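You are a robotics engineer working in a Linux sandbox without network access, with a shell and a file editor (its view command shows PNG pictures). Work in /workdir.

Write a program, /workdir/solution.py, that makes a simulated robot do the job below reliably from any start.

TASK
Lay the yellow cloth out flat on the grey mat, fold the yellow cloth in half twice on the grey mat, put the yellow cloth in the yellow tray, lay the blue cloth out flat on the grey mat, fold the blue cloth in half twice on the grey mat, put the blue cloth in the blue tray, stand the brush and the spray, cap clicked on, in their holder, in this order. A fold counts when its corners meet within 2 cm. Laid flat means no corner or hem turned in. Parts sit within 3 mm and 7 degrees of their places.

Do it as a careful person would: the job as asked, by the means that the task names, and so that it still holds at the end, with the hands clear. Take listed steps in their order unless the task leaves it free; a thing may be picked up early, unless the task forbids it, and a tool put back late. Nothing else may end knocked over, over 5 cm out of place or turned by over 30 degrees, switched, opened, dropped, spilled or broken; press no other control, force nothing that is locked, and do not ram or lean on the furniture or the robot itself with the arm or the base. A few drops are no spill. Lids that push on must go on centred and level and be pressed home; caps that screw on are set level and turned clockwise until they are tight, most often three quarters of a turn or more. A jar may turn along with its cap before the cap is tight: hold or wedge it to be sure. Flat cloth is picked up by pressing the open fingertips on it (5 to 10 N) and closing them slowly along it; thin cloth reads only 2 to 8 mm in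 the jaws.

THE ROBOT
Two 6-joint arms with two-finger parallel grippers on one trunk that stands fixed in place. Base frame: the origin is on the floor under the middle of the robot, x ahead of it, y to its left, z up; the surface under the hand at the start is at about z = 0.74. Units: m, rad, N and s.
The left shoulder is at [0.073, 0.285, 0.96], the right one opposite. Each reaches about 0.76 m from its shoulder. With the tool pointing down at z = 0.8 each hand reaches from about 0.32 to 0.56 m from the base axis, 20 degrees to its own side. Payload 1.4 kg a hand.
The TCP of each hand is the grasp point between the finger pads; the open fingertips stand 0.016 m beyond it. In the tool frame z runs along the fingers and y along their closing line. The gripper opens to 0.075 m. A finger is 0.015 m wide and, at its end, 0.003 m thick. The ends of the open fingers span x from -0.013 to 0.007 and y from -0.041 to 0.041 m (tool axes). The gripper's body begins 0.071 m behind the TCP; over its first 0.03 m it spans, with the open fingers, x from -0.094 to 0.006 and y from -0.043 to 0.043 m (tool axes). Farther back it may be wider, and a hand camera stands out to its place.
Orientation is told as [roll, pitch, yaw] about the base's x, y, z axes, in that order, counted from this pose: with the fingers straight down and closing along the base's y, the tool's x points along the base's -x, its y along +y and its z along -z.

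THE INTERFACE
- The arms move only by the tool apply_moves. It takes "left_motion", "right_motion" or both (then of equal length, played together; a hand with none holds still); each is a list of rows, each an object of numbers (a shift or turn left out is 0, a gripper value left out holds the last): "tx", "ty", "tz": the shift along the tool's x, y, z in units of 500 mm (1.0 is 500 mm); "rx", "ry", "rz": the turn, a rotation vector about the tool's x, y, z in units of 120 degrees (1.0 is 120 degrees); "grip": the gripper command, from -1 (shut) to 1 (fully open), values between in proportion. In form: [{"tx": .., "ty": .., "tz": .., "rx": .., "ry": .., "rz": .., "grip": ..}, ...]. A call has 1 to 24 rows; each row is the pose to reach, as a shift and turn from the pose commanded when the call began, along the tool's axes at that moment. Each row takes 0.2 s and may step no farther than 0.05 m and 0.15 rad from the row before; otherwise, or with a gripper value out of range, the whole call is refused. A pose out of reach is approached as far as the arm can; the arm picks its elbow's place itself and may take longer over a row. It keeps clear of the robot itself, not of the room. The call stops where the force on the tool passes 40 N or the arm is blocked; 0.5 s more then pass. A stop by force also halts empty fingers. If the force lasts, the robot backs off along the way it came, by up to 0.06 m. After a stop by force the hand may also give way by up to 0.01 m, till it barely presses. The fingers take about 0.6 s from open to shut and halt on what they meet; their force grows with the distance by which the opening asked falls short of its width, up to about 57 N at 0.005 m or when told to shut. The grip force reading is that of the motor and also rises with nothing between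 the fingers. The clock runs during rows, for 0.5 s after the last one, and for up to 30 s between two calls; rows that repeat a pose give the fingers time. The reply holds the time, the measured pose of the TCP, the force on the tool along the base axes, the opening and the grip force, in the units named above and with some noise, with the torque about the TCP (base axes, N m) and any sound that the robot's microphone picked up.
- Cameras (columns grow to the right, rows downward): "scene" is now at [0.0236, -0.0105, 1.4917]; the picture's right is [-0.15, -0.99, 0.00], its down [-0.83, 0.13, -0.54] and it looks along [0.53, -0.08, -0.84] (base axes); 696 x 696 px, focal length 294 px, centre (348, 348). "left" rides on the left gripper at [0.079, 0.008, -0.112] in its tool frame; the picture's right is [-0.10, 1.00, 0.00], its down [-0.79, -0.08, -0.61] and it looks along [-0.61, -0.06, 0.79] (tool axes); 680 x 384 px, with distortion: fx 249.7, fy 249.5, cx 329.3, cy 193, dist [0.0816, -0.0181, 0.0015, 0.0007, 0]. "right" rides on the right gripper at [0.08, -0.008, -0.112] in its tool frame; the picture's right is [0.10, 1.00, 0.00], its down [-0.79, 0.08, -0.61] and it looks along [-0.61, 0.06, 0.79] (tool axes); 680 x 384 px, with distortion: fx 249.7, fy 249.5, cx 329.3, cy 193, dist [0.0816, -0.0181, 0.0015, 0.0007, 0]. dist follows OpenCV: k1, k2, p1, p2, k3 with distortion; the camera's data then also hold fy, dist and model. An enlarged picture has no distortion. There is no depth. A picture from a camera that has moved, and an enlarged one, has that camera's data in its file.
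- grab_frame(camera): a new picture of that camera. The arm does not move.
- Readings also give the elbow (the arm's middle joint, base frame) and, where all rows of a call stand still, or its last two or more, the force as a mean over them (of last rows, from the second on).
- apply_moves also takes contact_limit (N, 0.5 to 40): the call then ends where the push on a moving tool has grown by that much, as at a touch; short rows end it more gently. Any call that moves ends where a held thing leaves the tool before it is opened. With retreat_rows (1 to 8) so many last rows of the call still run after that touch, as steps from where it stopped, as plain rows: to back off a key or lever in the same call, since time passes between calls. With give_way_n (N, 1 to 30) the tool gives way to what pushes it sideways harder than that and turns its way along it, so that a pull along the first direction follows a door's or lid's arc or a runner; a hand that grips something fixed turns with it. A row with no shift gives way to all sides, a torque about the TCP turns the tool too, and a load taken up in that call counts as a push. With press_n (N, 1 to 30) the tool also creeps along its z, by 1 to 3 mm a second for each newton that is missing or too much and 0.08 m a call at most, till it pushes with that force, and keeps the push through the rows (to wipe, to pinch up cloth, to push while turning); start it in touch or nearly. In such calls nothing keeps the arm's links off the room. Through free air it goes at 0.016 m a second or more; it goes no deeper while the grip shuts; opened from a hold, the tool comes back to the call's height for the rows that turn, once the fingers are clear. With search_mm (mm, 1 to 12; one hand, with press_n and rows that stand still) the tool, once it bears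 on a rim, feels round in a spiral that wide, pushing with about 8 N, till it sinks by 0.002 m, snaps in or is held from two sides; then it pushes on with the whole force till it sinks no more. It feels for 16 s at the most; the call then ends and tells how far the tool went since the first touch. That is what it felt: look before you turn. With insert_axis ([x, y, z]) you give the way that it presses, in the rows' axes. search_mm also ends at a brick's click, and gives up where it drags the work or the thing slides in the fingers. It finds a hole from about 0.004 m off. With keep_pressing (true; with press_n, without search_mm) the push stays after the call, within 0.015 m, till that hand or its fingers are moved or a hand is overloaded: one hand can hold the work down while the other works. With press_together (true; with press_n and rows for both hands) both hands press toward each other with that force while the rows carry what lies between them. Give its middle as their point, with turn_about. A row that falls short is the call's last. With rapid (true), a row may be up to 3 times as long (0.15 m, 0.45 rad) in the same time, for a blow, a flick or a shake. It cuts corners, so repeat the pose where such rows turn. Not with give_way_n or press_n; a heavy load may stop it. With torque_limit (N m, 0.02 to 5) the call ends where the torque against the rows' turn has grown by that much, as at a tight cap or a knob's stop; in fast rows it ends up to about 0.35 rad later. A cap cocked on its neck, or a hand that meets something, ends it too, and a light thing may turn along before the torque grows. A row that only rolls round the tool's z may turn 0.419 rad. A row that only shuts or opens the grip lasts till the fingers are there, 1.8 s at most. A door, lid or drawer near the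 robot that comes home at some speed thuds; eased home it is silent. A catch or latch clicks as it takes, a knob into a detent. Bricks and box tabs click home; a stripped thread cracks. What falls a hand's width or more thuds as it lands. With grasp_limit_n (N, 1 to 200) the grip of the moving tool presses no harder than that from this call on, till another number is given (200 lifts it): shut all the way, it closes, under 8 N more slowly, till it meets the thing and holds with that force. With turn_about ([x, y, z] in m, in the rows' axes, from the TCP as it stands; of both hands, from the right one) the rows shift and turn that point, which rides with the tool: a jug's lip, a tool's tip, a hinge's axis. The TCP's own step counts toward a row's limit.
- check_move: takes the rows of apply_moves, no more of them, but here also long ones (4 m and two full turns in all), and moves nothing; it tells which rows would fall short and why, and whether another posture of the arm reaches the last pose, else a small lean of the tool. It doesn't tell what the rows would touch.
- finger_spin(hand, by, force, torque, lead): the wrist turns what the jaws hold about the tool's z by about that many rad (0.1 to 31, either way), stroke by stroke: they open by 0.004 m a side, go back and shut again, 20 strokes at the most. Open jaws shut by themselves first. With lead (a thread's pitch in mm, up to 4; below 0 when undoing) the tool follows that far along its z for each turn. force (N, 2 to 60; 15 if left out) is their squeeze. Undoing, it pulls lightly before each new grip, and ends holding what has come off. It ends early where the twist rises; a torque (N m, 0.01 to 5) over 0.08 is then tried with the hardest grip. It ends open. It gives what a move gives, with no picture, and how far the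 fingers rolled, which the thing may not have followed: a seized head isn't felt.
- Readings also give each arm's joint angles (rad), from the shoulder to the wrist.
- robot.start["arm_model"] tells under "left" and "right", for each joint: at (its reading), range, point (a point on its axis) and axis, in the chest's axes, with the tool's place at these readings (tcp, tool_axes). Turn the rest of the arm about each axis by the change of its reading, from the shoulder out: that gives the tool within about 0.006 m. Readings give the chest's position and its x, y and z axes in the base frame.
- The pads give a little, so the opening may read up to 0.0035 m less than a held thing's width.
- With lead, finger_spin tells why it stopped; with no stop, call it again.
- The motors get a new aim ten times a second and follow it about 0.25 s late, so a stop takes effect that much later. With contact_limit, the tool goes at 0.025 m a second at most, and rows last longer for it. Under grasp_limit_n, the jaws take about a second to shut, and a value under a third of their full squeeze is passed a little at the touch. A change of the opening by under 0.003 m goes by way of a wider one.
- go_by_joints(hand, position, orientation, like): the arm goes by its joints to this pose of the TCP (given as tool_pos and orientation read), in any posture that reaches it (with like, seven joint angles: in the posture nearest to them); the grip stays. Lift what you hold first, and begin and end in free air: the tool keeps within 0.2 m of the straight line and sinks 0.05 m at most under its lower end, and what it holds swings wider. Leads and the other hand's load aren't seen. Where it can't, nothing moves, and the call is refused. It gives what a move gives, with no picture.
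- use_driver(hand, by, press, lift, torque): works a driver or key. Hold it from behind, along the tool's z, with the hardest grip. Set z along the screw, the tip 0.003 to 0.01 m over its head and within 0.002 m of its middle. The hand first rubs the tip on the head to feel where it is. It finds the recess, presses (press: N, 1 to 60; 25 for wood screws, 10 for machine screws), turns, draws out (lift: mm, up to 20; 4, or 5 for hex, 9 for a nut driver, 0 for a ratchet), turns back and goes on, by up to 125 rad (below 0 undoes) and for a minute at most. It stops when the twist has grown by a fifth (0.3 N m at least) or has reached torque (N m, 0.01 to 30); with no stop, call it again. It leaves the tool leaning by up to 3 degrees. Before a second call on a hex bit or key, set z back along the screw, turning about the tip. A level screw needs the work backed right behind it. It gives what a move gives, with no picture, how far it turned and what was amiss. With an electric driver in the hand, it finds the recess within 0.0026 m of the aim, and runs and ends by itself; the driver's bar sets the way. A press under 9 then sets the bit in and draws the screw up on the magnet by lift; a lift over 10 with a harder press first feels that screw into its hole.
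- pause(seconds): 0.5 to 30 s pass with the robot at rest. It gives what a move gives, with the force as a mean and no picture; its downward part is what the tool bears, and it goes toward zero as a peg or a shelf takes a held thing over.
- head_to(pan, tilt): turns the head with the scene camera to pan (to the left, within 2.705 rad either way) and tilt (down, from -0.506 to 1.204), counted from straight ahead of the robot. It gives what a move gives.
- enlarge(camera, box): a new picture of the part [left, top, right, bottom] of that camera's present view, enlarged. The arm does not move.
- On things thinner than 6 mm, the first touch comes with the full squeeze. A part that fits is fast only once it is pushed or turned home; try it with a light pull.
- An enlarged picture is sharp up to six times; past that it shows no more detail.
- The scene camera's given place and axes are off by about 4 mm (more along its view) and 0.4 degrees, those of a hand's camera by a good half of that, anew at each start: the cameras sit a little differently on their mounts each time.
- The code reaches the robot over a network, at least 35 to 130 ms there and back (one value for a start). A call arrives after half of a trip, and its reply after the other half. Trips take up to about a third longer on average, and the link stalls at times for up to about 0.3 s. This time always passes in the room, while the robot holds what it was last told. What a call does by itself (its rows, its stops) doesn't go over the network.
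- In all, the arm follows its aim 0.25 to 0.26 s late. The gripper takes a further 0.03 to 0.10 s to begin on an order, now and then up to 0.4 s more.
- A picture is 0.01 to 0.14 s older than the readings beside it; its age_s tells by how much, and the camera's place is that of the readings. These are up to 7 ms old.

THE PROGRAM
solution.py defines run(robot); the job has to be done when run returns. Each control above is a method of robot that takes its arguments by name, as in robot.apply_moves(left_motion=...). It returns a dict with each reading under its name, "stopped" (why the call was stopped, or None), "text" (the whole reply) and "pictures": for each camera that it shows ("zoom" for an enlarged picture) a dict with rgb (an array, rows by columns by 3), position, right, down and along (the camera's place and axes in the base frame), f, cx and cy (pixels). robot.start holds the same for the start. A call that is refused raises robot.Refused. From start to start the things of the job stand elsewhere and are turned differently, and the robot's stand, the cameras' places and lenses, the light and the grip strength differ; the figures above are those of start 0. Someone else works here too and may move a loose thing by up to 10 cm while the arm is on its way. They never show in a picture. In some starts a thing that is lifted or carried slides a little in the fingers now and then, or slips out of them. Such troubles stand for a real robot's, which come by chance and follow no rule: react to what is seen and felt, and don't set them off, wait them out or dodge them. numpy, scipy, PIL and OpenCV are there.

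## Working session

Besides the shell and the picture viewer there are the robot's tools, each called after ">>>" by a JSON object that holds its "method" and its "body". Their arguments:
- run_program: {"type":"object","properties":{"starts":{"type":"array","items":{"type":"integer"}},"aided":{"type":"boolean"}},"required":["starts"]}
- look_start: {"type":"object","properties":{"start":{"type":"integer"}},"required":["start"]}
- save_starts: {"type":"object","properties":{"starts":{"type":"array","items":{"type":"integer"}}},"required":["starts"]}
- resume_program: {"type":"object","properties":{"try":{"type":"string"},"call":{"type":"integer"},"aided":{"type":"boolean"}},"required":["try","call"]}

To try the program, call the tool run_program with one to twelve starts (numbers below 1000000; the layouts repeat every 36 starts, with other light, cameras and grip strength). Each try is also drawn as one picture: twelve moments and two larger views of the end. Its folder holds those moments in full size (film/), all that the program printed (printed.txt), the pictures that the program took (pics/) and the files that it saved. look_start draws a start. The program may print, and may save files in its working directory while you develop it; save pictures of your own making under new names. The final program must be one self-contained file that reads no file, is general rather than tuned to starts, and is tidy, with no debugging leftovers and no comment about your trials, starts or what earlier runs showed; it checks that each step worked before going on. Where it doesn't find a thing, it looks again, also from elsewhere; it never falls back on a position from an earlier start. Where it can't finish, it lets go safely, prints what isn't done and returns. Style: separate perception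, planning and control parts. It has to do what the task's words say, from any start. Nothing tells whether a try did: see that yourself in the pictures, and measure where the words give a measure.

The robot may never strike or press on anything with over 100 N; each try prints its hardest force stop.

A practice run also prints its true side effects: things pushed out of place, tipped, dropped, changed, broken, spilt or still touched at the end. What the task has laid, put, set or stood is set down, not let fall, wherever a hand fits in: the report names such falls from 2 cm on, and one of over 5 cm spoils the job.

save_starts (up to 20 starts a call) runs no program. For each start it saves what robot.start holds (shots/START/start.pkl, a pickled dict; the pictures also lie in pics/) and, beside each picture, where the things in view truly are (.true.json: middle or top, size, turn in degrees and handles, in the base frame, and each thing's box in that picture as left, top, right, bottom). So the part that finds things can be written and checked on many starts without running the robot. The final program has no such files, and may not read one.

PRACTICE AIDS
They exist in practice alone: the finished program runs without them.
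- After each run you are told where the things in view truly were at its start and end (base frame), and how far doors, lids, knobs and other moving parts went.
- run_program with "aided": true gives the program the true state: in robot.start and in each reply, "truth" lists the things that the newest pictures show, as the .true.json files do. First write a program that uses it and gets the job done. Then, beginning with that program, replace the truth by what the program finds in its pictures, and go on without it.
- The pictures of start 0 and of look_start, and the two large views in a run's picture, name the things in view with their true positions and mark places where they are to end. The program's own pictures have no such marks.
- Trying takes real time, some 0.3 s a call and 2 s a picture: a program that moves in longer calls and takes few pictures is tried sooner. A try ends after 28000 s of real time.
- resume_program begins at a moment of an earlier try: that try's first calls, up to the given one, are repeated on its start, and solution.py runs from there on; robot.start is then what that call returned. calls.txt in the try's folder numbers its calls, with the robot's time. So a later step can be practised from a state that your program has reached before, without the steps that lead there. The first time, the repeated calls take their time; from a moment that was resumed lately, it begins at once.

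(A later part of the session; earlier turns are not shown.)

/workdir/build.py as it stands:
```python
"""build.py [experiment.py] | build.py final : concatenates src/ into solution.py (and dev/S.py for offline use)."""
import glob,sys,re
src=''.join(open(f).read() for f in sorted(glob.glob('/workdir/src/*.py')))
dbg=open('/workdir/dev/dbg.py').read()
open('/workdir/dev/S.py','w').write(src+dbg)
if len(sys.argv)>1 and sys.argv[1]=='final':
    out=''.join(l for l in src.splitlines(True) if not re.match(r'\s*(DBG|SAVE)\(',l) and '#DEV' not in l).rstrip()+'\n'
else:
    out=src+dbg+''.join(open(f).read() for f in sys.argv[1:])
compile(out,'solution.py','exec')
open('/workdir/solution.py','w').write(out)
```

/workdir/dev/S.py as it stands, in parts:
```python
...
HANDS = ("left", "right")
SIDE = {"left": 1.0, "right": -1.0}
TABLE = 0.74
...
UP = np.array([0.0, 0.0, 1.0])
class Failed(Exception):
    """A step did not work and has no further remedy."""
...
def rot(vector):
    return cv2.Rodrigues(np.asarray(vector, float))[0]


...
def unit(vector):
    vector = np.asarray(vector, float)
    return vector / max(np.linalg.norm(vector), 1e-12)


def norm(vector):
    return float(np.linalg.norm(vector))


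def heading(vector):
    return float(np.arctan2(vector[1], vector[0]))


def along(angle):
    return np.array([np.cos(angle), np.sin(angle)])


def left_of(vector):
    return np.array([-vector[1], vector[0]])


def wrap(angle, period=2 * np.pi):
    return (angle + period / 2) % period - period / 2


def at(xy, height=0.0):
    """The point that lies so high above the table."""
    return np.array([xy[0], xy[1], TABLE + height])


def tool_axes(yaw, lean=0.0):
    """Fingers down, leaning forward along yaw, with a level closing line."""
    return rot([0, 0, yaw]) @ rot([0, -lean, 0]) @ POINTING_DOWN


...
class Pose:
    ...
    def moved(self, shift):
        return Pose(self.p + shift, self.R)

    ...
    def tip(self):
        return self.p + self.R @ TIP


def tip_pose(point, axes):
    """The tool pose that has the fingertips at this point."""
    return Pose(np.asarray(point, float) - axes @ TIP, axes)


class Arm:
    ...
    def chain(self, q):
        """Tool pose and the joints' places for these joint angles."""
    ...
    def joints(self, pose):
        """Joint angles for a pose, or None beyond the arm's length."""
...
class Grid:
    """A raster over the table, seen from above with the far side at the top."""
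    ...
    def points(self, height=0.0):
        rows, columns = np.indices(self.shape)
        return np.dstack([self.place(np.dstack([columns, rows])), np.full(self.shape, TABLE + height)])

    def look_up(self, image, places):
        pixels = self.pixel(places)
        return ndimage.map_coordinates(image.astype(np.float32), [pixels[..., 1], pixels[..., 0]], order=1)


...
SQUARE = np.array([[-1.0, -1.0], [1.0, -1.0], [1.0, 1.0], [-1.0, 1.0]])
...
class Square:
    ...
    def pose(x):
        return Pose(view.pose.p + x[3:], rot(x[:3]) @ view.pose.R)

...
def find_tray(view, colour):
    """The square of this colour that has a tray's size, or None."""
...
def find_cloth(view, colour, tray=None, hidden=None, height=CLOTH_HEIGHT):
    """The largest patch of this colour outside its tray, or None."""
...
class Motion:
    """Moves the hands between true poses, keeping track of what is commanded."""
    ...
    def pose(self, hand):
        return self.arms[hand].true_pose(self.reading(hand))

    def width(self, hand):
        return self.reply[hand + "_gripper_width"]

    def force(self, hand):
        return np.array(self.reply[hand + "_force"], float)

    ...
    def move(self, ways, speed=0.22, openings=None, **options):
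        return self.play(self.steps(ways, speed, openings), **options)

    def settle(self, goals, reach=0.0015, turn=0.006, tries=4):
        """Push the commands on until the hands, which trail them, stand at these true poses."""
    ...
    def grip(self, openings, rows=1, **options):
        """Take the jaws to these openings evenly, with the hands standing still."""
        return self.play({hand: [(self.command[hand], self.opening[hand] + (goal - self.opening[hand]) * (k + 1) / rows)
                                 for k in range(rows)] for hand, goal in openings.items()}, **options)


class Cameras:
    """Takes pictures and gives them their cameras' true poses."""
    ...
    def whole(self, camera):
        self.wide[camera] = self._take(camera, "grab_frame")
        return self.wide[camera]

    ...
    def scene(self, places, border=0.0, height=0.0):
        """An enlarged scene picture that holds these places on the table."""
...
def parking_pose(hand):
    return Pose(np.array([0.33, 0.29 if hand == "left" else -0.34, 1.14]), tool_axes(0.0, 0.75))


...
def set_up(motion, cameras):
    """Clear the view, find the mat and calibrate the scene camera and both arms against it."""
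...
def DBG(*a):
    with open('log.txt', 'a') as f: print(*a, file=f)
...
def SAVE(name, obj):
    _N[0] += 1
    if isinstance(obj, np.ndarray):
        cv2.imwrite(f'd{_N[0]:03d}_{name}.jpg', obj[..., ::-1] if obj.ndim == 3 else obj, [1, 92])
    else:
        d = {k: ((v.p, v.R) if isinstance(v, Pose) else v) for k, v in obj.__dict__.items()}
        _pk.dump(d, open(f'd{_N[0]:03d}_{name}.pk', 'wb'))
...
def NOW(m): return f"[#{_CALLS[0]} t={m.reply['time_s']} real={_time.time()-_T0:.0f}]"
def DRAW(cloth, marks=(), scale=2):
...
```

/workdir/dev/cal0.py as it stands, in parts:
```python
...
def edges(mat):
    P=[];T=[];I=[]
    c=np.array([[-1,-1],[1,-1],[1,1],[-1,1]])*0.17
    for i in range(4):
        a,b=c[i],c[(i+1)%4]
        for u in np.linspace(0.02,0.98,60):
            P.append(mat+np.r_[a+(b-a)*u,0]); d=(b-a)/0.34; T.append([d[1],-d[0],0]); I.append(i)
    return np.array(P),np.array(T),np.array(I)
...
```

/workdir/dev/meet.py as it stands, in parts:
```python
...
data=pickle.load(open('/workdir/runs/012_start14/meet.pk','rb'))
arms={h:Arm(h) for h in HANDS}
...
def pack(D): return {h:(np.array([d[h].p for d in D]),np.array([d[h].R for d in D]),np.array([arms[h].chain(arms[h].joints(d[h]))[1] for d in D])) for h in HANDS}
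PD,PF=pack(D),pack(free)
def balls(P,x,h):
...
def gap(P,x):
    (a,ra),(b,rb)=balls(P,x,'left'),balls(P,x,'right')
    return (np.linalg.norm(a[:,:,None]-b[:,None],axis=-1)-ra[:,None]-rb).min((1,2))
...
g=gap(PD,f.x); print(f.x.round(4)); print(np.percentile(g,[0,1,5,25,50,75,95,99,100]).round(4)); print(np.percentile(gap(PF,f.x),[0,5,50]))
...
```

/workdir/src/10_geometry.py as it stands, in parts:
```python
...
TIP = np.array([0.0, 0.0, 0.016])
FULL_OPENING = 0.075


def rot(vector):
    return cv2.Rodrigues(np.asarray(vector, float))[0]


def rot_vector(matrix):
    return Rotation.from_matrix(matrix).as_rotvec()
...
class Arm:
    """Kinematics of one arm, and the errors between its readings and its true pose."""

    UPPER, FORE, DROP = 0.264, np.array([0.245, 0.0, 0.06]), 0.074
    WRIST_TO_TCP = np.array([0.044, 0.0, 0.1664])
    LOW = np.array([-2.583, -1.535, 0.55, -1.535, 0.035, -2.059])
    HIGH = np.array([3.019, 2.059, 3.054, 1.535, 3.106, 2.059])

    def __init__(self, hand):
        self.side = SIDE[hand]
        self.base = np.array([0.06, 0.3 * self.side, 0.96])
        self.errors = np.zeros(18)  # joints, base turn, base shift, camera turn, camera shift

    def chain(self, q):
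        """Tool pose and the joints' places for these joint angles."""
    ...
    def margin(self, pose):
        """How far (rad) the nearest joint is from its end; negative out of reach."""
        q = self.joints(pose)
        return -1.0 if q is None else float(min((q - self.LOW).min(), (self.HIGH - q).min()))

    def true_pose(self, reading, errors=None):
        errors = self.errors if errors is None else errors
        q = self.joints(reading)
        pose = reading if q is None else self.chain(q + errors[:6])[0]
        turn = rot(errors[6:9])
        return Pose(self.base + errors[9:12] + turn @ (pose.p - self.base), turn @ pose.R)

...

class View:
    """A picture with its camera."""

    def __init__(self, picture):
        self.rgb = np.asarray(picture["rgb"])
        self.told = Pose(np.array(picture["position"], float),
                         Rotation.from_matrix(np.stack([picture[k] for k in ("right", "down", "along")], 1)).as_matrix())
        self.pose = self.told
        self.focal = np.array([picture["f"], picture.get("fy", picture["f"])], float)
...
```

```bash
cd /workdir && cat >> dev/meet.py <<'E'
print('-----')
for st,t in data[:45]:
    P=pack([{h:Pose(*st[h][k]) for h in HANDS} for k in range(24)]); g=gap(P,x0)
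    q=[np.degrees(arms[h].joints(Pose(*st[h][0]))[[0,4,5]]).round() for h in HANDS]
    print(int(np.argmax(g<0))+1,round(g[-1],3),q,re.sub(r'(, \d+){4,}','..',t).replace('hand would fall short','').replace('; another posture of the arm reaches the last pose','').replace('the arm would meet the','').replace('\n',' // ')[:150])
E
python3 dev/meet.py | sed -n '/-----/,$p'
```

```text
-----
19 -0.03 [array([15., 97., 27.]), array([37., 97.,  8.])] left : row 21 (row 21:  other arm; short by 0.004 m and 0.0 rad)
17 -0.035 [array([ 27.,  73., -47.]), array([ 37., 103.,  88.])] every row is in reach
18 -0.046 [array([ 28.,  83., -26.]), array([ 15.,  80., -35.])] left : row 15 (row 15:  other arm; short by 0.004 m and 0.0 rad)
17 -0.048 [array([17., 90., -2.]), array([ 54., 102., 109.])] left : row 17, 18 (row 17:  other arm; short by 0.007 m and 0.0 rad) // right : row 1.. (row 1:  robot's body; short by 0.013 m and 0.035 rad)
8 -0.051 [array([32., 97., 62.]), array([57., 89., -9.])] right : row 1.. (row 1:  robot's body; short by 0.066 m and 0.192 rad)
21 -0.036 [array([28., 90., 31.]), array([21., 93., 68.])] every row is in reach
18 -0.044 [array([ 24.,  81., -78.]), array([31., 96., 69.])] every row is in reach
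17 -0.042 [array([ 33., 104.,  41.]), array([16., 95., 27.])] right : row 14 (row 14:  other arm; short by 0.006 m and 0.0 rad)
17 -0.029 [array([21., 96., 48.]), array([34., 98., 75.])] left : row 18 (row 18:  other arm; short by 0.006 m and 0.0 rad)
18 -0.048 [array([ 3., 91.,  7.]), array([51., 96., 41.])] left : row 16 (row 16:  other arm; short by 0.003 m and 0.0 rad)
18 -0.04 [array([ -8.,  59., -71.]), array([ 40.,  80., -23.])] every row is in reach
15 -0.052 [array([ 36., 106.,  57.]), array([ 32.,  77., -70.])] every row is in reach
16 -0.039 [array([ 18.,  88., -50.]), array([ 20.,  52., -83.])] left : row 19 (row 19:  other arm; short by 0.003 m and 0.0 rad)
15 -0.047 [array([ 19.,  87., -10.]), array([ 27.,  79., -39.])] every row is in reach
18 -0.042 [array([ 34., 104.,  40.]), array([13., 99., 32.])] every row is in reach
15 -0.048 [array([53., 87., -8.]), array([ 17.,  82., -47.])] every row is in reach
15 -0.04 [array([ 22.,  60., -76.]), array([ 14.,  82., -78.])] left : row 19 (row 19:  other arm; short by 0.003 m and 0.0 rad)
17 -0.048 [array([26., 88., -4.]), array([  7.,  66., -54.])] every row is in reach
15 -0.036 [array([32., 97., 45.]), array([ 44.,  76., -44.])] left : row 18 (row 18:  other arm; short by 0.005 m and 0.0 rad) // right : row 1, 2 (row 1:  robot's body; short by 0.035 m and 0.122 rad)
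17 -0.043 [array([ 12.,  87., -30.]), array([ 50., 112.,  87.])] every row is in reach
13 -0.051 [array([ 27.,  76., -88.]), array([ 27.,  90., -71.])] every row is in reach
14 -0.043 [array([ 17.,  78., -37.]), array([26., 93., 11.])] left : row 17 (row 17:  other arm; short by 0.005 m and 0.0 rad)
15 -0.051 [array([42., 97., 64.]), array([ 17.,  82., -63.])] every row is in reach
17 -0.042 [array([ 20.,  72., -37.]), array([12., 95., 30.])] left : row 21 (row 21:  other arm; short by 0.006 m and 0.0 rad)
14 -0.055 [array([ 20.,  75., -74.]), array([36., 94., 17.])] every row is in reach
16 -0.042 [array([ -7.,  73., -76.]), array([48., 95., 22.])] every row is in reach
17 -0.043 [array([28., 94., 27.]), array([43., 97., 45.])] right : row 1.. (row 1:  robot's body; short by 0.009 m and 0.017 rad)
16 -0.043 [array([ 30.,  73., -38.]), array([ 23.,  76., -35.])] every row is in reach
13 -0.052 [array([ 32.,  78., -40.]), array([ 16.,  79., -80.])] every row is in reach
18 -0.04 [array([ 36.,  77., -21.]), array([ 21.,  84., -33.])] left : row 21 (row 21:  other arm; short by 0.003 m and 0.0 rad)
18 -0.036 [array([14., 94., 71.]), array([34., 89., -3.])] left : row 16 (row 16:  other arm; short by 0.006 m and 0.0 rad)
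16 -0.04 [array([ 12.,  86., -14.]), array([ 25.,  86., -11.])] every row is in reach
12 -0.039 [array([ 24., 108.,  44.]), array([42., 92., 21.])] left : row 11 (row 11:  other arm; short by 0.004 m and 0.0 rad)
17 -0.042 [array([ 70., 106.,  56.]), array([21., 91., 15.])] left : row 1.. (row 1:  robot's body; short by 0.061 m and 0.07 rad; no clear posture reaches the last pose from here; it does with the tool turned by
1 0.005 [array([ 16.,  70., -33.]), array([ 11.,  74., -25.])] every row is in reach
16 -0.036 [array([ 21.,  81., -28.]), array([27., 91., 10.])] every row is in reach
17 -0.049 [array([ 35., 101.,  28.]), array([ 38., 111.,  66.])] left : row 1.. (row 1:  robot's body; short by 0.038 m and 0.035 rad; no clear posture reaches the last pose from here; it does with the tool turned b
15 -0.036 [array([  7.,  74., -51.]), array([ 38., 102.,  33.])] left : row 20, 21 (row 20:  other arm; short by 0.007 m and 0.0 rad) // right : row 19, 20 (row 19:  other arm; short by 0.007 m and 0.0 rad)
13 -0.052 [array([ 50.,  83., -45.]), array([ 20.,  72., -66.])] every row is in reach
12 -0.044 [array([18., 97., 40.]), array([51., 99., 70.])] every row is in reach
13 -0.06 [array([ 13.,  86., -18.]), array([ 34.,  86., -18.])] right : row 15 (row 15:  other arm; short by 0.005 m and 0.0 rad)
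16 -0.054 [array([33., 93., 15.]), array([ 26.,  80., -62.])] left : row 14 (row 14:  other arm; short by 0.004 m and 0.0 rad)
17 -0.047 [array([ 43.,  83., -18.]), array([ 16.,  88., -44.])] every row is in reach
18 -0.049 [array([12., 95., 17.]), array([ 38.,  79., -25.])] every row is in reach
14 -0.056 [array([ 22.,  88., -17.]), array([28., 96., 42.])] every row is in reach
```

```bash
cd /workdir && cat > dev/meet2.py <<'E'
exec(open('/workdir/dev/meet.py').read().split("x0=np.array")[0])
x0=np.array([.008,.02,-.085,.035,-.085,-.005,.035,.02,-.17,.035,.035,.079,.02,.01,.04,.04,.04])
f=least_squares(lambda x:np.r_[gap(PD,x)/0.003,(x-x0)/0.01],x0,loss='cauchy')
g=gap(PD,f.x); print(f.x.round(4)); print(np.percentile(g,[0,1,5,25,50,75,95,99,100]).round(4))
import matplotlib; matplotlib.use('Agg')
E
python3 dev/meet2.py 2>&1 | tail -5; cat > /tmp/t.py <<'E'
exec(open('/workdir/dev/meet.py').read().split("def pack")[0])
X=[]
for st,t in data:
    for h in HANDS:
        r=re.search(h+r" hand would fall short: row ([\d, ]+) \(row (\d+): the arm would meet the robot's body; short by ([\d.]+)",t)
        rows=[int(v) for v in r[1].split(',')] if r else []
        p=Pose(*st[h][0]); q=arms[h].joints(p); J=arms[h].chain(q)[1]
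        X.append((1 in rows,h[0],len(rows),float(r[3]) if r else 0,np.degrees(q).round(),p.tip.round(2),J[1].round(2),J[3].round(2)))
for x in sorted([x for x in X if x[0]],key=lambda x:x[4][0])[:22]: print(*x)
print()
for x in sorted([x for x in X if not x[0]],key=lambda x:-x[4][0])[:14]: print(*x)
E
python3 /tmp/t.py
```

```text
Traceback (most recent call last):
  File "/workdir/dev/meet2.py", line 5, in <module>
    import matplotlib; matplotlib.use('Agg')
    ^^^^^^^^^^^^^^^^^
ModuleNotFoundError: No module named 'matplotlib'
207 317 93
True l 24 0.047 [-24.  -5. 166.  13.  70. -72.] [0.2  0.34 0.75] [0.06 0.3  1.22] [0.19 0.36 0.94]
True l 24 0.114 [ -5. -23. 162.  18.  92.   6.] [0.24 0.32 0.81] [-0.02  0.29  1.2 ] [0.21 0.31 0.99]
True l 24 0.039 [ 10.   7. 158. -10.  99.  18.] [0.3  0.27 0.75] [0.11 0.29 1.22] [0.26 0.26 0.93]
True l 24 0.161 [ 14. -10. 171.  -1.  82. -21.] [0.21 0.25 0.75] [0.04 0.31 1.22] [0.19 0.27 0.94]
True r 24 0.043 [ 19.   4. 160.  -9.  95.  10.] [ 0.28 -0.23  0.75] [ 0.1  -0.29  1.22] [ 0.24 -0.24  0.94]
True l 24 0.008 [ 22.  10. 149.  10.  94.  19.] [0.26 0.22 0.75] [0.12 0.27 1.22] [0.27 0.22 0.94]
True l 24 0.181 [ 22.  -7. 171.  -8.  90.   1.] [0.23 0.23 0.75] [0.05 0.3  1.22] [0.19 0.25 0.94]
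True r 24 0.016 [ 25.   7. 153.  16. 103.  74.] [ 0.24 -0.22  0.75] [ 0.11 -0.28  1.22] [ 0.24 -0.22  0.94]
True r 24 0.042 [ 25.  -7. 170.  -7.  83. -15.] [ 0.22 -0.22  0.75] [ 0.05 -0.3   1.22] [ 0.19 -0.24  0.94]
True r 16 0.035 [ 25.   9. 153.  -7.  93.   7.] [ 0.3  -0.19  0.75] [ 0.12 -0.27  1.22] [ 0.26 -0.2   0.94]
True l 3 0.008 [ 26.  12. 146.  16. 101.  63.] [0.26 0.2  0.75] [0.13 0.27 1.22] [0.27 0.2  0.94]
True r 24 0.036 [ 26.   7. 155.  -1. 102.  32.] [ 0.28 -0.21  0.75] [ 0.11 -0.28  1.22] [ 0.25 -0.21  0.94]
True r 24 0.061 [ 27.   5. 164. -21.  98.  13.] [ 0.29 -0.2   0.75] [ 0.1  -0.28  1.22] [ 0.23 -0.22  0.93]
True l 5 0.012 [ 27.  14. 144.   8.  98.  30.] [0.29 0.19 0.75] [0.14 0.26 1.22] [0.28 0.19 0.94]
True r 24 0.179 [ 27.  -3. 167.  -8.  91.   3.] [ 0.23 -0.21  0.75] [ 0.07 -0.3   1.22] [ 0.2  -0.23  0.94]
True l 19 0.015 [ 29.  13. 145.  13. 100.  47.] [0.27 0.18 0.75] [0.13 0.26 1.22] [0.27 0.18 0.94]
True r 15 0.037 [ 30.   9. 153.  -4.  91.   3.] [ 0.28 -0.18  0.75] [ 0.11 -0.27  1.22] [ 0.25 -0.19  0.94]
True l 24 0.028 [ 33.   9. 152.   1.  94.  13.] [0.26 0.17 0.75] [0.11 0.27 1.22] [0.24 0.18 0.94]
True l 24 0.038 [ 35.   7. 155.  -2. 101.  28.] [0.26 0.18 0.75] [0.1  0.27 1.22] [0.23 0.18 0.94]
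True r 24 0.175 [ 35.  -0. 164.  -7.  89.  -2.] [ 0.23 -0.18  0.75] [ 0.08 -0.29  1.22] [ 0.2  -0.2   0.94]
True r 24 0.035 [ 35.  12. 148.   1.  99.  26.] [ 0.28 -0.16  0.75] [ 0.12 -0.26  1.22] [ 0.26 -0.16  0.94]
True r 24 0.018 [ 35.   7. 154.  11. 102.  53.] [ 0.23 -0.19  0.75] [ 0.1  -0.27  1.22] [ 0.22 -0.19  0.94]

False l 0 0 [68. -2. 96. 67. 91.  4.] [0.17 0.02 1.01] [0.06 0.29 1.22] [0.16 0.04 1.2 ]
False r 0 0 [ 65.  36. 108.  16.  88.  -4.] [0.23 0.07 0.75] [ 0.13 -0.14  1.17] [0.22 0.06 0.94]
False l 0 0 [64. 45. 93. 42. 90. -5.] [ 0.22 -0.03  0.75] [0.15 0.11 1.15] [ 0.24 -0.08  0.93]
False r 0 0 [ 64.  22.  94.  65.  92. 106.] [0.19 0.05 0.89] [ 0.11 -0.19  1.2 ] [0.22 0.03 1.08]
False l 0 0 [ 64.   0. 117.  52.  85. -23.] [0.18 0.06 0.91] [0.07 0.28 1.22] [0.18 0.05 1.09]
False r 0 0 [ 64.  10. 114.  58. 103.  98.] [ 0.19 -0.03  0.87] [ 0.09 -0.24  1.22] [ 0.19 -0.03  1.06]
False r 0 0 [ 63.   9. 120.  43.  86. -28.] [ 0.2  -0.05  0.85] [ 0.09 -0.24  1.22] [ 0.2  -0.03  1.04]
False l 0 0 [ 63.  42.  98.  39.  89. -38.] [ 0.25 -0.02  0.75] [0.15 0.12 1.16] [ 0.24 -0.06  0.93]
False r 0 0 [ 63.  37. 107.  29.  86. -31.] [0.23 0.02 0.75] [ 0.14 -0.14  1.17] [0.23 0.04 0.94]
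False r 0 0 [63. 44. 93. 41. 92. 67.] [0.21 0.07 0.75] [ 0.15 -0.12  1.15] [0.25 0.07 0.93]
False r 0 0 [ 62.  14. 105.  51.  88. -13.] [ 0.22 -0.01  0.89] [ 0.1  -0.23  1.22] [0.22 0.   1.08]
False r 0 0 [ 62.  36. 107.  29.  87. -21.] [0.23 0.02 0.75] [ 0.14 -0.14  1.17] [0.24 0.04 0.94]
False r 0 0 [ 61.  33.  92.  59. 101. 112.] [0.25 0.05 0.83] [ 0.14 -0.16  1.18] [0.25 0.04 1.02]
False r 0 0 [ 60.  25. 102.  46. 100.  57.] [0.24 0.02 0.84] [ 0.13 -0.18  1.2 ] [0.24 0.02 1.02]
```

```bash
cd /workdir && sed -i '/matplotlib/d' dev/meet2.py && cat >> dev/meet2.py <<'E'
(a,ra),(b,rb)=balls(PD,f.x,'left'),balls(PD,f.x,'right')
G=(np.linalg.norm(a[:,:,None]-b[:,None],axis=-1)-ra[:,None]-rb).reshape(len(a),-1).argmin(1)
names=(['f']*3+['b']*4)*2+['b']*2+['barrel']*3+['cam']*3+['w','w','fa','fa','fa']
import collections
by=collections.defaultdict(list)
for k,v in zip(G,g): by[tuple(sorted((names[k//len(ra)],names[k%len(ra)])))].append(v)
for k,v in by.items(): print(k,len(v),np.percentile(v,[0,10,50,90,100]).round(3))
E
python3 dev/meet2.py
```

```text
207 317 93
[ 0.0079  0.0212 -0.0971  0.0547 -0.0873  0.0106  0.0762  0.0071 -0.1687  0.0045  0.0466  0.0664  0.0158  0.011   0.0614  0.0634  0.0435]
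[-0.0422 -0.0377 -0.0191 -0.0039 -0.0001  0.004   0.0146  0.0206  0.0409]
('b', 'barrel') 10 [-0.018 -0.005 -0.     0.006  0.021]
('b', 'w') 30 [-0.042 -0.028 -0.003  0.014  0.041]
('w', 'w') 17 [-0.038 -0.019 -0.     0.016  0.025]
('b', 'b') 94 [-0.011 -0.006 -0.     0.008  0.019]
('cam', 'w') 4 [-0.011 -0.008  0.     0.002  0.002]
('b', 'f') 22 [-0.01  -0.004  0.     0.006  0.02 ]
('b', 'cam') 28 [-0.018 -0.01  -0.001  0.005  0.012]
('cam', 'f') 1 [-0.006 -0.006 -0.006 -0.006 -0.006]
('fa', 'w') 1 [0.019 0.019 0.019 0.019 0.019]
```

```bash
cd /workdir && python3 - <<'E'
s=open('src/10_geometry.py').read()
s=s.replace("HIGH = np.array([3.019, 2.059, 3.054, 1.535, 3.106, 2.059])","HIGH = np.array([3.019, 2.059, 2.55, 1.535, 3.106, 2.059])")
s=s.replace('''    def true_pose(self, reading, errors=None):''','''    def balls(self, pose):
        """Middles and radii of balls that stand for the hand and the forearm."""
        _, elbow, forearm_end, wrist = self.chain(self.joints(pose))[1]
        arm = [[*wrist, 0.05], [*(wrist + forearm_end) / 2, 0.063], [*forearm_end, 0.062],
               *([*(forearm_end + share * (elbow - forearm_end)), 0.045] for share in (0.2, 0.4, 0.6, 0.8, 1.0))]
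        return np.vstack([np.c_[pose.p + HAND_BALLS[:, :3] @ pose.R.T, HAND_BALLS[:, 3]], arm])

    def true_pose(self, reading, errors=None):''')
s=s.replace('''FULL_OPENING = 0.075
''','''FULL_OPENING = 0.075
HAND_BALLS = np.vstack([np.linspace(first, last, count) * [1, side, 1, 1] for side in (-1, 1) for first, last, count in (
    ([0.0, 0.024, 0.01, 0.006], [-0.025, 0.03, -0.06, 0.021], 4),  # finger
    ([-0.092, 0.051, -0.088, 0.012], [0.006, 0.071, -0.088, 0.012], 5),  # body
    ([-0.092, 0.017, -0.088, 0.012], [0.006, 0.024, -0.088, 0.012], 3),
    ([0.079, 0.004, -0.112, 0.018], [0.0, 0.0, -0.15, 0.011], 3),  # camera
    ([-0.044, 0.0, -0.12, 0.035], [-0.044, 0.0, -0.145, 0.04], 2))])  # barrel
''')
s=s.replace('''class View:''','''def clearance(balls, others):
    return float((np.linalg.norm(balls[:, None, :3] - others[:, :3], axis=-1) - balls[:, 3:] - others[:, 3]).min())


class View:''')
open('src/10_geometry.py','w').write(s)
E
python3 build.py && cat > /tmp/t.py <<'E'
exec(open('/workdir/dev/meet.py').read().split("def pack")[0])
g=[clearance(*[arms[h].balls(d[h]) for h in HANDS]) for d in D]
print(np.percentile(g,[0,1,5,25,50,75,90,95,99,100]).round(4))
import time; t=time.time()
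for d in D: arms['left'].balls(d['left']); arms['left'].margin(d['left'])
print((time.time()-t)/len(D))
E
python3 /tmp/t.py
```

```text
207 317 93
[-0.05   -0.038  -0.0264 -0.0163 -0.0106 -0.0038  0.0042  0.0115  0.02    0.0422]
0.0005282353663790053
```

```bash
cd /workdir && cat > src/40_plan.py <<'E'
# ----------------------------------------------------------------------------
# Planning: hand poses
# ----------------------------------------------------------------------------

JOINT_MARGIN, ARM_GAP = 0.12, 0.012
MOST_LEAN = 0.7
PINCH_OPENING = 0.04


@dataclass
class Pinch:
    """Where and how a hand sets its open fingertips on the table."""
    place: np.ndarray
    yaw: float
    lean: float
    opening: float = PINCH_OPENING

    def pose(self, height=0.0):
        return tip_pose(at(self.place, height + 0.005 * abs(np.sin(self.lean))), tool_axes(self.yaw, self.lean))


@dataclass
class Hold:
    """Where a hand holds cloth in the air; tilt is the level direction of its fingers, times the angle."""
    point: np.ndarray
    yaw: float
    tilt: np.ndarray

    def pose(self):
        return tip_pose(self.point, rot(np.r_[-left_of(self.tilt), 0.0]) @ tool_axes(self.yaw))


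def in_reach(arm, *poses):
    return all(arm.margin(pose) > JOINT_MARGIN for pose in poses)


def arms_apart(arms, poses):
    return clearance(*(arms[hand].balls(poses[hand]) for hand in HANDS)) > ARM_GAP


def feasible_yaw(arm, point, yaw):
    """The nearest yaw that the wrist's roll allows there."""
    azimuth = heading(point[:2] - arm.base[:2])
    return azimuth + float(np.clip(yaw - azimuth, -1.75, 1.75))


def reachable_hold(arm, point, yaw, tilt=(0.0, 0.0)):
    """The hold nearest to the wished one that the arm can take, or None."""
    outward = unit(point[:2] - arm.base[:2])
    yaw = feasible_yaw(arm, point, yaw)
    for more in sorted(np.arange(-0.6, 1.3, 0.05), key=abs):
        hold = Hold(point, yaw, np.asarray(tilt) + more * outward)
        if in_reach(arm, hold.pose()):
            return hold
    return None


def pair_of_holds(arms, points, yaws, least_spread=0.1):
    """Holds for both hands, tilted away from each other as far as it takes, or None."""
    across = unit(points["left"][:2] - points["right"][:2])
    for spread in np.arange(least_spread, 0.9, 0.05):
        holds = {hand: reachable_hold(arms[hand], points[hand], yaws[hand], -SIDE[hand] * spread * across)
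                 for hand in HANDS}
        if all(holds.values()) and arms_apart(arms, {hand: hold.pose() for hand, hold in holds.items()}):
            return holds
    return None


def pinch_place(cloth, target, yaw, opening=PINCH_OPENING, inset=0.002):
    """The place nearest to the target at which both fingertips stand on the cloth, or None."""
    places = Grid(target, 0.05, 0.002).points()[..., :2].reshape(-1, 2)
    feet = SQUARE * [0.005, opening / 2 + 0.002] @ rot([0, 0, yaw])[:2, :2].T
    places = places[cloth.grid.look_up(cloth.depth, places[:, None] + feet).min(1) >= inset]
    return places[np.linalg.norm(places - target, axis=1).argmin()] if len(places) else None


def pinch_options(arm, cloth, target, yaw_cost, opening=PINCH_OPENING, yaws=None):
    """The pinches near a point of the cloth that the arm can take, each with its cost, the cheapest first."""
    options = []
    for yaw in np.radians(np.arange(-180, 180, 15)) if yaws is None else yaws:
        place = pinch_place(cloth, target, yaw, opening)
        if place is None:
            continue
        yaw = heading(place - arm.base[:2]) + wrap(yaw - heading(place - arm.base[:2]))
        for lean in np.arange(-0.3, MOST_LEAN + 0.01, 0.1):
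            pinch = Pinch(place, yaw, lean, opening)
            if in_reach(arm, pinch.pose(), pinch.pose(0.05)):
                options.append((yaw_cost(yaw) + 2 * (lean - 0.1) ** 2 + 20 * norm(place - target), pinch))
    return sorted(options, key=lambda option: option[0])


def pair_of_pinches(arms, options, most=60):
    """The cheapest pair among both hands' options that keeps the arms apart, and its cost; or None."""
    balls = {hand: [arms[hand].balls(pinch.pose()) for _, pinch in options[hand][:most]] for hand in HANDS}
    pairs = sorted(itertools.product(*(range(len(balls[hand])) for hand in HANDS)),
                   key=lambda pair: options["left"][pair[0]][0] + options["right"][pair[1]][0])
    for left, right in pairs:
        if clearance(balls["left"][left], balls["right"][right]) > ARM_GAP:
            chosen = {"left": options["left"][left], "right": options["right"][right]}
            return sum(cost for cost, _ in chosen.values()), {hand: pinch for hand, (_, pinch) in chosen.items()}
    return None


E
cat > dev/xlib.py <<'E'
def tipz(m, h):
    p = m.pose(h); return round(((p.tip[2] - TABLE) - 0.005 * abs(p.R[2, 0])) * 1e3, 1)
def state(m, hs):
    return ' | '.join(f"{h[0]} {m.pose(h).tip[:2].round(3)} z={tipz(m,h)} tilt={np.degrees(m.pose(h).R[2,1]):.1f} w={m.width(h)*1e3:.1f} F={m.force(h).round(0)}" for h in hs) + f" t={m.reply['time_s']}"
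def pinch(m, P, press=6, rows=10, hover=None):
    O = {h: p.opening for h, p in P.items()}
    if m.move({h: [p.pose(0.12), p.pose(0.05)] for h, p in P.items()}, openings=O): raise Failed('approach')
    if hover: hover()
    goals = {h: p.pose(0.005) for h, p in P.items()}
    m.move({h: [g] for h, g in goals.items()}, speed=0.12); m.settle(goals)
    DBG(' settled', state(m, P))
    for k in range(4):
        cut = m.grip(O, rows=3, press_n=press); DBG(' pressed', cut, state(m, P))
        if all(tipz(m, h) < 2.5 for h in P): break
    cut = m.grip(dict.fromkeys(P, 0.0), rows=rows, press_n=press); DBG(' closed', cut, state(m, P))
    if any(m.width(h) > 0.009 for h in P):
        m.grip(dict.fromkeys(P, 0.0), rows=2); DBG(' closed again', state(m, P))
def park(m, hs=HANDS):
    m.move({h: [m.pose(h).moved(UP * 0.06), parking_pose(h)] for h in hs})
def look(m, c, mat, colour, tray, name):
    v = c.scene(mat.middle + [0, 0.04], 0.26); cl = find_cloth(v, colour, tray); SAVE(name, v); SAVE(name, DRAW(cl))
    DBG(name, 'area', round(cl.area * 1e4), [(k.place.round(3).tolist(), round(k.quality, 2), round(np.degrees(k.angle)), (k.lengths * 1e3).round().tolist()) for k in cl.corners if k.quality > 0.05])
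    return cl
def snap(c, name, hands=HANDS):
    for h in hands: SAVE(name + '_' + h, c.whole(h).rgb)
def pair(m, middle, height, gap, yaws, turn=0.0, spread=0.1):
    pts = {h: at(np.asarray(middle) + SIDE[h] * gap / 2 * along(np.pi / 2 + turn), height) for h in HANDS}
    H = pair_of_holds(m.arms, pts, {h: yaws[h] + turn for h in HANDS}, spread)
    if H is None: raise Failed(f'no holds {pts} {yaws} {turn}')
    return {h: H[h].pose() for h in HANDS}
def ways(lst): return {h: [d[h] for d in lst] for h in lst[0]}
def release(m, hs, opening=0.045, press=None):
    if press:
        m.grip(dict.fromkeys(hs, 0.0), rows=3, press_n=press); DBG(' pressed to release', state(m, hs))
        m.move({h: [m.pose(h).moved(-UP * 0.003)] for h in hs})
    m.grip(dict.fromkeys(hs, opening), rows=6); DBG(' opened', state(m, hs))
    m.move({h: [m.pose(h).moved(UP * 0.04)] for h in hs}, speed=0.1)
def drag(m, h, cl, k, goal, height=0.04):
    arm = m.arms[h]; az = heading(k.place - arm.base[:2])
    P = pinch_options(arm, cl, k.place, lambda y: 0.3 * wrap(y - az) ** 2)[0][1]; DBG('drag', h, P)
    pinch(m, {h: P})
    pts = [at(P.place, height), at(goal, height), at(goal + 0.02 * unit(goal - P.place), 0.004)]
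    m.move({h: [reachable_hold(arm, p, P.yaw).pose() for p in pts]}, speed=0.12); DBG(' dragged', state(m, [h]))
    release(m, [h]); park(m, [h])
def two(m, c, cl, L, R, far, wish):
    """L,R corners; far: body on the near side"""
    hem = {'left': L.edges[0 if far else 1], 'right': R.edges[1 if far else 0]}; K = {'left': L, 'right': R}
    zero = {h: heading(hem[h]) + SIDE[h] * np.pi / 2 for h in HANDS}
    O = {h: pinch_options(m.arms[h], cl, K[h].place, lambda y: 1.0 * wrap(y - zero[h] + SIDE[h] * wish) ** 2, yaws=zero[h] + np.radians(np.arange(-180, 180, 15))) for h in HANDS}
    cost, P = pair_of_pinches(m.arms, O); Y = {h: wrap(P[h].yaw - zero[h]) for h in HANDS}
    used = sum((P[h].place - K[h].place) @ hem[h] + P[h].opening / 2 * abs(np.cos(Y[h])) for h in HANDS)
    DBG('two', cost, P, 'rel yaws', np.degrees(list(Y.values())).round(), 'used', used)
    SAVE('plan', DRAW(cl, [p.place + s * p.opening / 2 * left_of(along(p.yaw)) for p in P.values() for s in (-1, 1)]))
    pinch(m, P); snap(c, 'pinched')
    return P, Y, used
E
cat > dev/e2.py <<'E'
def run(robot):
    m=Motion(robot); c=Cameras(m); mat=set_up(m,c); DBG(mat,NOW(m))
    v=c.scene(mat.place([[-0.24,0.08],[0.25,0.47]])); tray=find_tray(v,'yellow'); cl=find_cloth(v,'yellow',tray)
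    A,B=sorted(sorted(cl.corners,key=lambda k:-k.quality)[:2],key=lambda k:k.place[0])
    SAVE('heap',DRAW(cl))
    goal=mat.place([-0.06,-0.06]); drag(m,'left',cl,A,goal)
    cl=look(m,c,mat,'yellow',tray,'dragged')
    A=min(cl.corners,key=lambda k:norm(k.place-goal-0.05*unit(goal-A.place)))
    B=min([k for k in cl.corners if k.quality>0.3 and k is not A],key=lambda k:(k.index-A.index)%len(cl.outline))
    P,Y,used=two(m,c,cl,B,A,True,1.0)
    d=P['left'].place-P['right'].place; mid=(P['left'].place+P['right'].place)/2; turn=heading(d)-np.pi/2
    x0=mat.middle[0]-0.15; y0=mat.middle[1]; g0=min(norm(d),0.24-used)
    m.move({h:[P[h].pose(0.05)] for h in HANDS},speed=0.12); DBG('lifted',state(m,HANDS))
    m.move(ways([pair(m,mid+s*(np.array([x0,y0])-mid),0.05+0.23*min(1,1.5*s),g0,Y,turn*(1-s)) for s in (0.33,0.67,1)]),speed=0.15); DBG('hang',state(m,HANDS))
    for side in (0.23,0.24,0.25,0.26,0.27):
        gap=side-used
        m.move(ways([pair(m,[x0,y0],0.28,gap,Y)]),speed=0.05); DBG(side,round(gap,4),round(norm(m.pose('left').tip-m.pose('right').tip),4),state(m,HANDS))
        SAVE(f'gap{side}',c.scene([x0,y0],0.17,0.3).rgb)
    snap(c,'taut'); gap=0.25-used
    path=[pair(m,[x0+dx,y0],z,gap,Y) for dx,z in ((0,0.24),(0.04,0.19),(0.14,0.10),(0.22,0.03),(0.25,0.004))]
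    m.move(ways(path),speed=0.12); DBG('laid',state(m,HANDS)); snap(c,'laid')
    release(m,HANDS); snap(c,'released')
    park(m); cl=look(m,c,mat,'yellow',tray,'flat')
    # classic fold by the near corners
    good=sorted([k for k in cl.corners if k.quality>0.2],key=lambda k:k.place[0])[:2]
    L,R=sorted(good,key=lambda k:-k.place[1]); e=unit(L.place-R.place); f=-left_of(e); side=norm(L.place-R.place); DBG('side',side)
    P,Y,used=two(m,c,cl,L,R,False,np.pi/2 if mat.middle[1]<-0.02 else 0.8 if mat.middle[0]<0.46 else 0.0)
    mid=(L.place+R.place)/2; gap=norm(P['left'].place-P['right'].place)-0.005
    path=[pair(m,mid+f*s*side,z*side,gap,Y,heading(f)) for s,z in ((0.1,0.1),(0.25,0.3),(0.5,0.4),(0.75,0.3),(0.88,0.12),(0.92,0.04))]
    m.move(ways(path),speed=0.12); DBG('folded',state(m,HANDS)); snap(c,'folded')
    release(m,HANDS); snap(c,'released')
    park(m); cl=look(m,c,mat,'yellow',tray,'fold1')
E
python3 build.py dev/xlib.py dev/e2.py
```

```text
(no output)
```

>>> {"method": "run_program", "body": {"starts": [14,32,6]}}

```text
start 14: the program crashed; ended at 67 s after 51 calls; force stops 0; side effects: none; picture: runs/013_start14/film.png
truly, at the start (base frame, m): yellow cloth middle [0.393, 0.193, 0.755]; grey mat top [0.483, -0.04, 0.74], turned -90.0 degrees; yellow tray top [0.623, 0.232, 0.744], turned -90.0 degrees; blue cloth middle [0.402, -0.343, 0.759]; blue tray top [0.623, -0.312, 0.744], turned -90.0 degrees; screen spray middle [0.317, -0.538, 0.786], turned 133.0 degrees; dust brush middle [0.368, -0.482, 0.787], turned 178.0 degrees; spray cap middle [0.322, -0.45, 0.754], turned 148.0 degrees; parcel box right front ear middle [0.347, -0.751, 0.741], turned to -0.0 degrees (shut 90.0, open 0.0); parcel box inner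 wall middle [0.468, -0.698, 0.741], turned to -0.0 degrees (shut 90.0, open 0.0); mended phone middle [0.518, -0.615, 0.748], turned -174.0 degrees; parcel box wall top middle [0.468, -0.725, 0.741], turned to -0.0 degrees (shut 90.0, open 0.0); parcel box right side middle [0.347, -0.843, 0.741], turned to 0.0 degrees (shut 90.0, open 0.0); parcel box front wall middle [0.468, -0.753, 0.741], turned to -0.0 degrees (shut 90.0, open 0.0)
truly, at the end (base frame, m): yellow cloth middle [0.405, 0.029, 0.745]; grey mat top [0.483, -0.04, 0.74], turned -90.0 degrees; yellow tray top [0.623, 0.232, 0.744], turned -90.0 degrees; blue cloth middle [0.402, -0.343, 0.759]; blue tray top [0.623, -0.312, 0.744], turned -90.0 degrees; screen spray middle [0.317, -0.538, 0.786], turned 133.0 degrees; dust brush middle [0.368, -0.482, 0.787], turned 178.0 degrees; spray cap middle [0.322, -0.45, 0.754], turned 148.0 degrees; yellow tray middle [0.623, 0.232, 0.75], turned -90.0 degrees; blue tray middle [0.623, -0.312, 0.75], turned -90.0 degrees
truly, parts that move: parcel box right front ear turns from 90 (shut) to 0 (open) degrees: -0 at the start, -0 to -0 on the way, -0 at the end; parcel box inner wall turns from 90 (shut) to 0 (open) degrees: -0 at the start, -0 to -0 on the way, -0 at the end; parcel box wall top turns from 90 (shut) to 0 (open) degrees: -0 at the start, -0 to -0 on the way, -0 at the end; parcel box right side turns from 90 (shut) to 0 (open) degrees: 0 at the start, 0 to 0 on the way, 0 at the end; parcel box front wall turns from 90 (shut) to 0 (open) degrees: -0 at the start, -0 to -0 on the way, -0 at the end
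Traceback (most recent call last):
  File "solution.py", line 985, in run
    P,Y,used=two(m,c,cl,B,A,True,1.0)
             ~~~^^^^^^^^^^^^^^^^^^^^^
  File "solution.py", line 974, in two
    pinch(m, P); snap(c, 'pinched')
    ~~~~~^^^^^^
  File "solution.py", line 927, in pinch
    if m.move({h: [p.pose(0.12), p.pose(0.05)] for h, p in P.items()}, openings=O): raise Failed('approach')
                                                                                    ^^^^^^^^^^^^^^^^^^^^^^^^
<run_path>.Failed: approach

start 32: the program crashed; ended at 108 s after 80 calls; force stops 0; side effects: cl yellow is still touched; picture: runs/013_start32/film.png
truly, at the start (base frame, m): yellow cloth middle [0.34, 0.223, 0.754]; grey mat top [0.433, 0.01, 0.74], turned -90.0 degrees; yellow tray top [0.573, 0.282, 0.744], turned -90.0 degrees; blue cloth middle [0.356, -0.299, 0.756]; blue tray top [0.573, -0.262, 0.744], turned -90.0 degrees; screen spray middle [0.278, -0.471, 0.786], turned -101.0 degrees; dust brush middle [0.353, -0.389, 0.787], turned -68.0 degrees; spray cap middle [0.279, -0.333, 0.754], turned -87.0 degrees; parcel box right front ear middle [0.297, -0.701, 0.741], turned to -0.0 degrees (shut 90.0, open 0.0); parcel box inner wall middle [0.418, -0.648, 0.741], turned to -0.0 degrees (shut 90.0, open 0.0); mended phone middle [0.468, -0.565, 0.748], turned -174.0 degrees; parcel box wall top middle [0.418, -0.675, 0.741], turned to -0.0 degrees (shut 90.0, open 0.0); parcel box front wall middle [0.418, -0.703, 0.741], turned to -0.0 degrees (shut 90.0, open 0.0); parcel box right side middle [0.297, -0.793, 0.741], turned to 0.0 degrees (shut 90.0, open 0.0); parcel box middle [0.418, -0.793, 0.741], turned -180.0 degrees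; parcel box left front ear middle [0.539, -0.701, 0.741], turned to -0.0 degrees (shut 90.0, open 0.0)
truly, at the end (base frame, m): yellow cloth middle [0.463, 0.033, 0.745]; grey mat top [0.433, 0.01, 0.74], turned -90.0 degrees; blue cloth middle [0.356, -0.299, 0.756]; screen spray middle [0.278, -0.471, 0.786], turned -101.0 degrees; dust brush middle [0.353, -0.389, 0.787], turned -68.0 degrees; spray cap middle [0.279, -0.333, 0.754], turned -87.0 degrees; yellow tray middle [0.573, 0.282, 0.75], turned -90.0 degrees; blue tray middle [0.573, -0.262, 0.75], turned -90.0 degrees
truly, parts that move: parcel box right front ear turns from 90 (shut) to 0 (open) degrees: -0 at the start, -0 to -0 on the way, -0 at the end; parcel box inner wall turns from 90 (shut) to 0 (open) degrees: -0 at the start, -0 to -0 on the way, -0 at the end; parcel box wall top turns from 90 (shut) to 0 (open) degrees: -0 at the start, -0 to -0 on the way, -0 at the end; parcel box front wall turns from 90 (shut) to 0 (open) degrees: -0 at the start, -0 to -0 on the way, -0 at the end; parcel box right side turns from 90 (shut) to 0 (open) degrees: 0 at the start, 0 to 0 on the way, 0 at the end; parcel box left front ear turns from 90 (shut) to 0 (open) degrees: -0 at the start, -0 to -0 on the way, -0 at the end
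Traceback (most recent call last):
  File "solution.py", line 1001, in run
    L,R=sorted(good,key=lambda k:-k.place[1]); e=unit(L.place-R.place); f=-left_of(e); side=norm(L.place-R.place); DBG('side',side)
    ^^^
ValueError: not enough values to unpack (expected 2, got 1)

start 6: the program ran to its end; ended at 157 s after 100 calls; force stops 0; side effects: none; picture: runs/013_start6/film.png
truly, at the start (base frame, m): yellow cloth middle [0.398, 0.229, 0.755]; grey mat top [0.483, 0.01, 0.74], turned -90.0 degrees; blue cloth middle [0.39, -0.273, 0.752]; blue tray top [0.623, -0.262, 0.744], turned -90.0 degrees; screen spray middle [0.327, -0.4, 0.786], turned -65.0 degrees; dust brush middle [0.405, -0.441, 0.787], turned -131.0 degrees; spray cap middle [0.411, -0.517, 0.754], turned -166.0 degrees; parcel box right front ear middle [0.347, -0.701, 0.741], turned to -0.0 degrees (shut 90.0, open 0.0); parcel box inner wall middle [0.468, -0.648, 0.741], turned to -0.0 degrees (shut 90.0, open 0.0); parcel box wall top middle [0.468, -0.675, 0.741], turned to -0.0 degrees (shut 90.0, open 0.0); mended phone middle [0.518, -0.565, 0.748], turned -174.0 degrees; parcel box right side middle [0.347, -0.793, 0.741], turned to 0.0 degrees (shut 90.0, open 0.0); parcel box front wall middle [0.468, -0.703, 0.741], turned to -0.0 degrees (shut 90.0, open 0.0); parcel box middle [0.468, -0.793, 0.741], turned -180.0 degrees
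truly, at the end (base frame, m): yellow cloth middle [0.544, -0.008, 0.748]; grey mat top [0.483, 0.01, 0.74], turned -90.0 degrees; yellow tray top [0.623, 0.282, 0.744], turned -90.0 degrees; blue cloth middle [0.39, -0.273, 0.752]; blue tray top [0.623, -0.262, 0.744], turned -90.0 degrees; screen spray middle [0.327, -0.4, 0.786], turned -65.0 degrees; dust brush middle [0.405, -0.441, 0.787], turned -131.0 degrees; spray cap middle [0.411, -0.517, 0.754], turned -166.0 degrees
truly, parts that move: parcel box right front ear turns from 90 (shut) to 0 (open) degrees: -0 at the start, -0 to -0 on the way, -0 at the end; parcel box inner wall turns from 90 (shut) to 0 (open) degrees: -0 at the start, -0 to -0 on the way, -0 at the end; parcel box wall top turns from 90 (shut) to 0 (open) degrees: -0 at the start, -0 to -0 on the way, -0 at the end; parcel box right side turns from 90 (shut) to 0 (open) degrees: 0 at the start, 0 to 0 on the way, 0 at the end; parcel box front wall turns from 90 (shut) to 0 (open) degrees: -0 at the start, -0 to -0 on the way, -0 at the end
```

```bash
cd /workdir && cut -c1-330 runs/013_start14/log.txt; ls runs/013_start14
```

```text
left 7 sightings, last err [-0.04 -0.34  0.11] [-0.8 -0.2 -1. ] True
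right 7 sightings, last err [ 0.37 -0.2  -0.02] [-0.8 -0.1 -0.8] True
Square(middle=array([ 0.4779, -0.0393]), yaw=0.0) [#36 t=41.1 real=78]
drag left Pinch(place=array([0.3342, 0.1158]), yaw=np.float64(-0.7853981633974483), lean=np.float64(0.10000000000000003), opening=0.04)
 settled l [0.334 0.116] z=3.7 tilt=-0.2 w=40.1 F=[-3.  2.  2.] t=48.1
 pressed None l [0.335 0.115] z=0.9 tilt=-0.1 w=40.1 F=[-3.  2.  7.] t=49.3
 closed None l [0.34  0.115] z=0.6 tilt=0.6 w=2.0 F=[-0.  0. 10.] t=53.4
 dragged l [ 0.425 -0.117] z=3.3 tilt=-1.7 w=2.0 F=[-10.  10.   4.] t=56.8
 opened l [ 0.426 -0.117] z=4.1 tilt=-1.6 w=44.6 F=[ 1. -1.  0.] t=59.6
dragged area 519 [([0.543, 0.06], 0.83, 91, [130.0, 60.0]), ([0.472, 0.141], 0.06, 96, [21.0, 14.0]), ([0.424, 0.192], 0.87, 94, [65.0, 161.0]), ([0.416, -0.141], 0.45, 98, [26.0, 32.0])]
two 1.1673232652290377 {'left': Pinch(place=array([0.513 , 0.0576]), yaw=np.float64(-1.6010020387731112), lean=np.float64(0.2), opening=0.04), 'right': Pinch(place=array([ 0.4167, -0.109 ]), yaw=np.float64(0.9592896108839052), lean=np.float64(0.2), opening=0.04)} rel yaws [-60.  60.] used 0.049493320753354116
   ! 51 apply_moves left hand out of reach, approached as far as the arm can row 12 (row 12: joint 4 at its end (1 is at the shoulder); short by 0.007 m and 0.017 rad) []
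calls.txt
d001_heap.jpg
d002_dragged.pk
d003_dragged.jpg
d004_plan.jpg
film
film.png
log.txt
pics
printed.txt
solution.py
```

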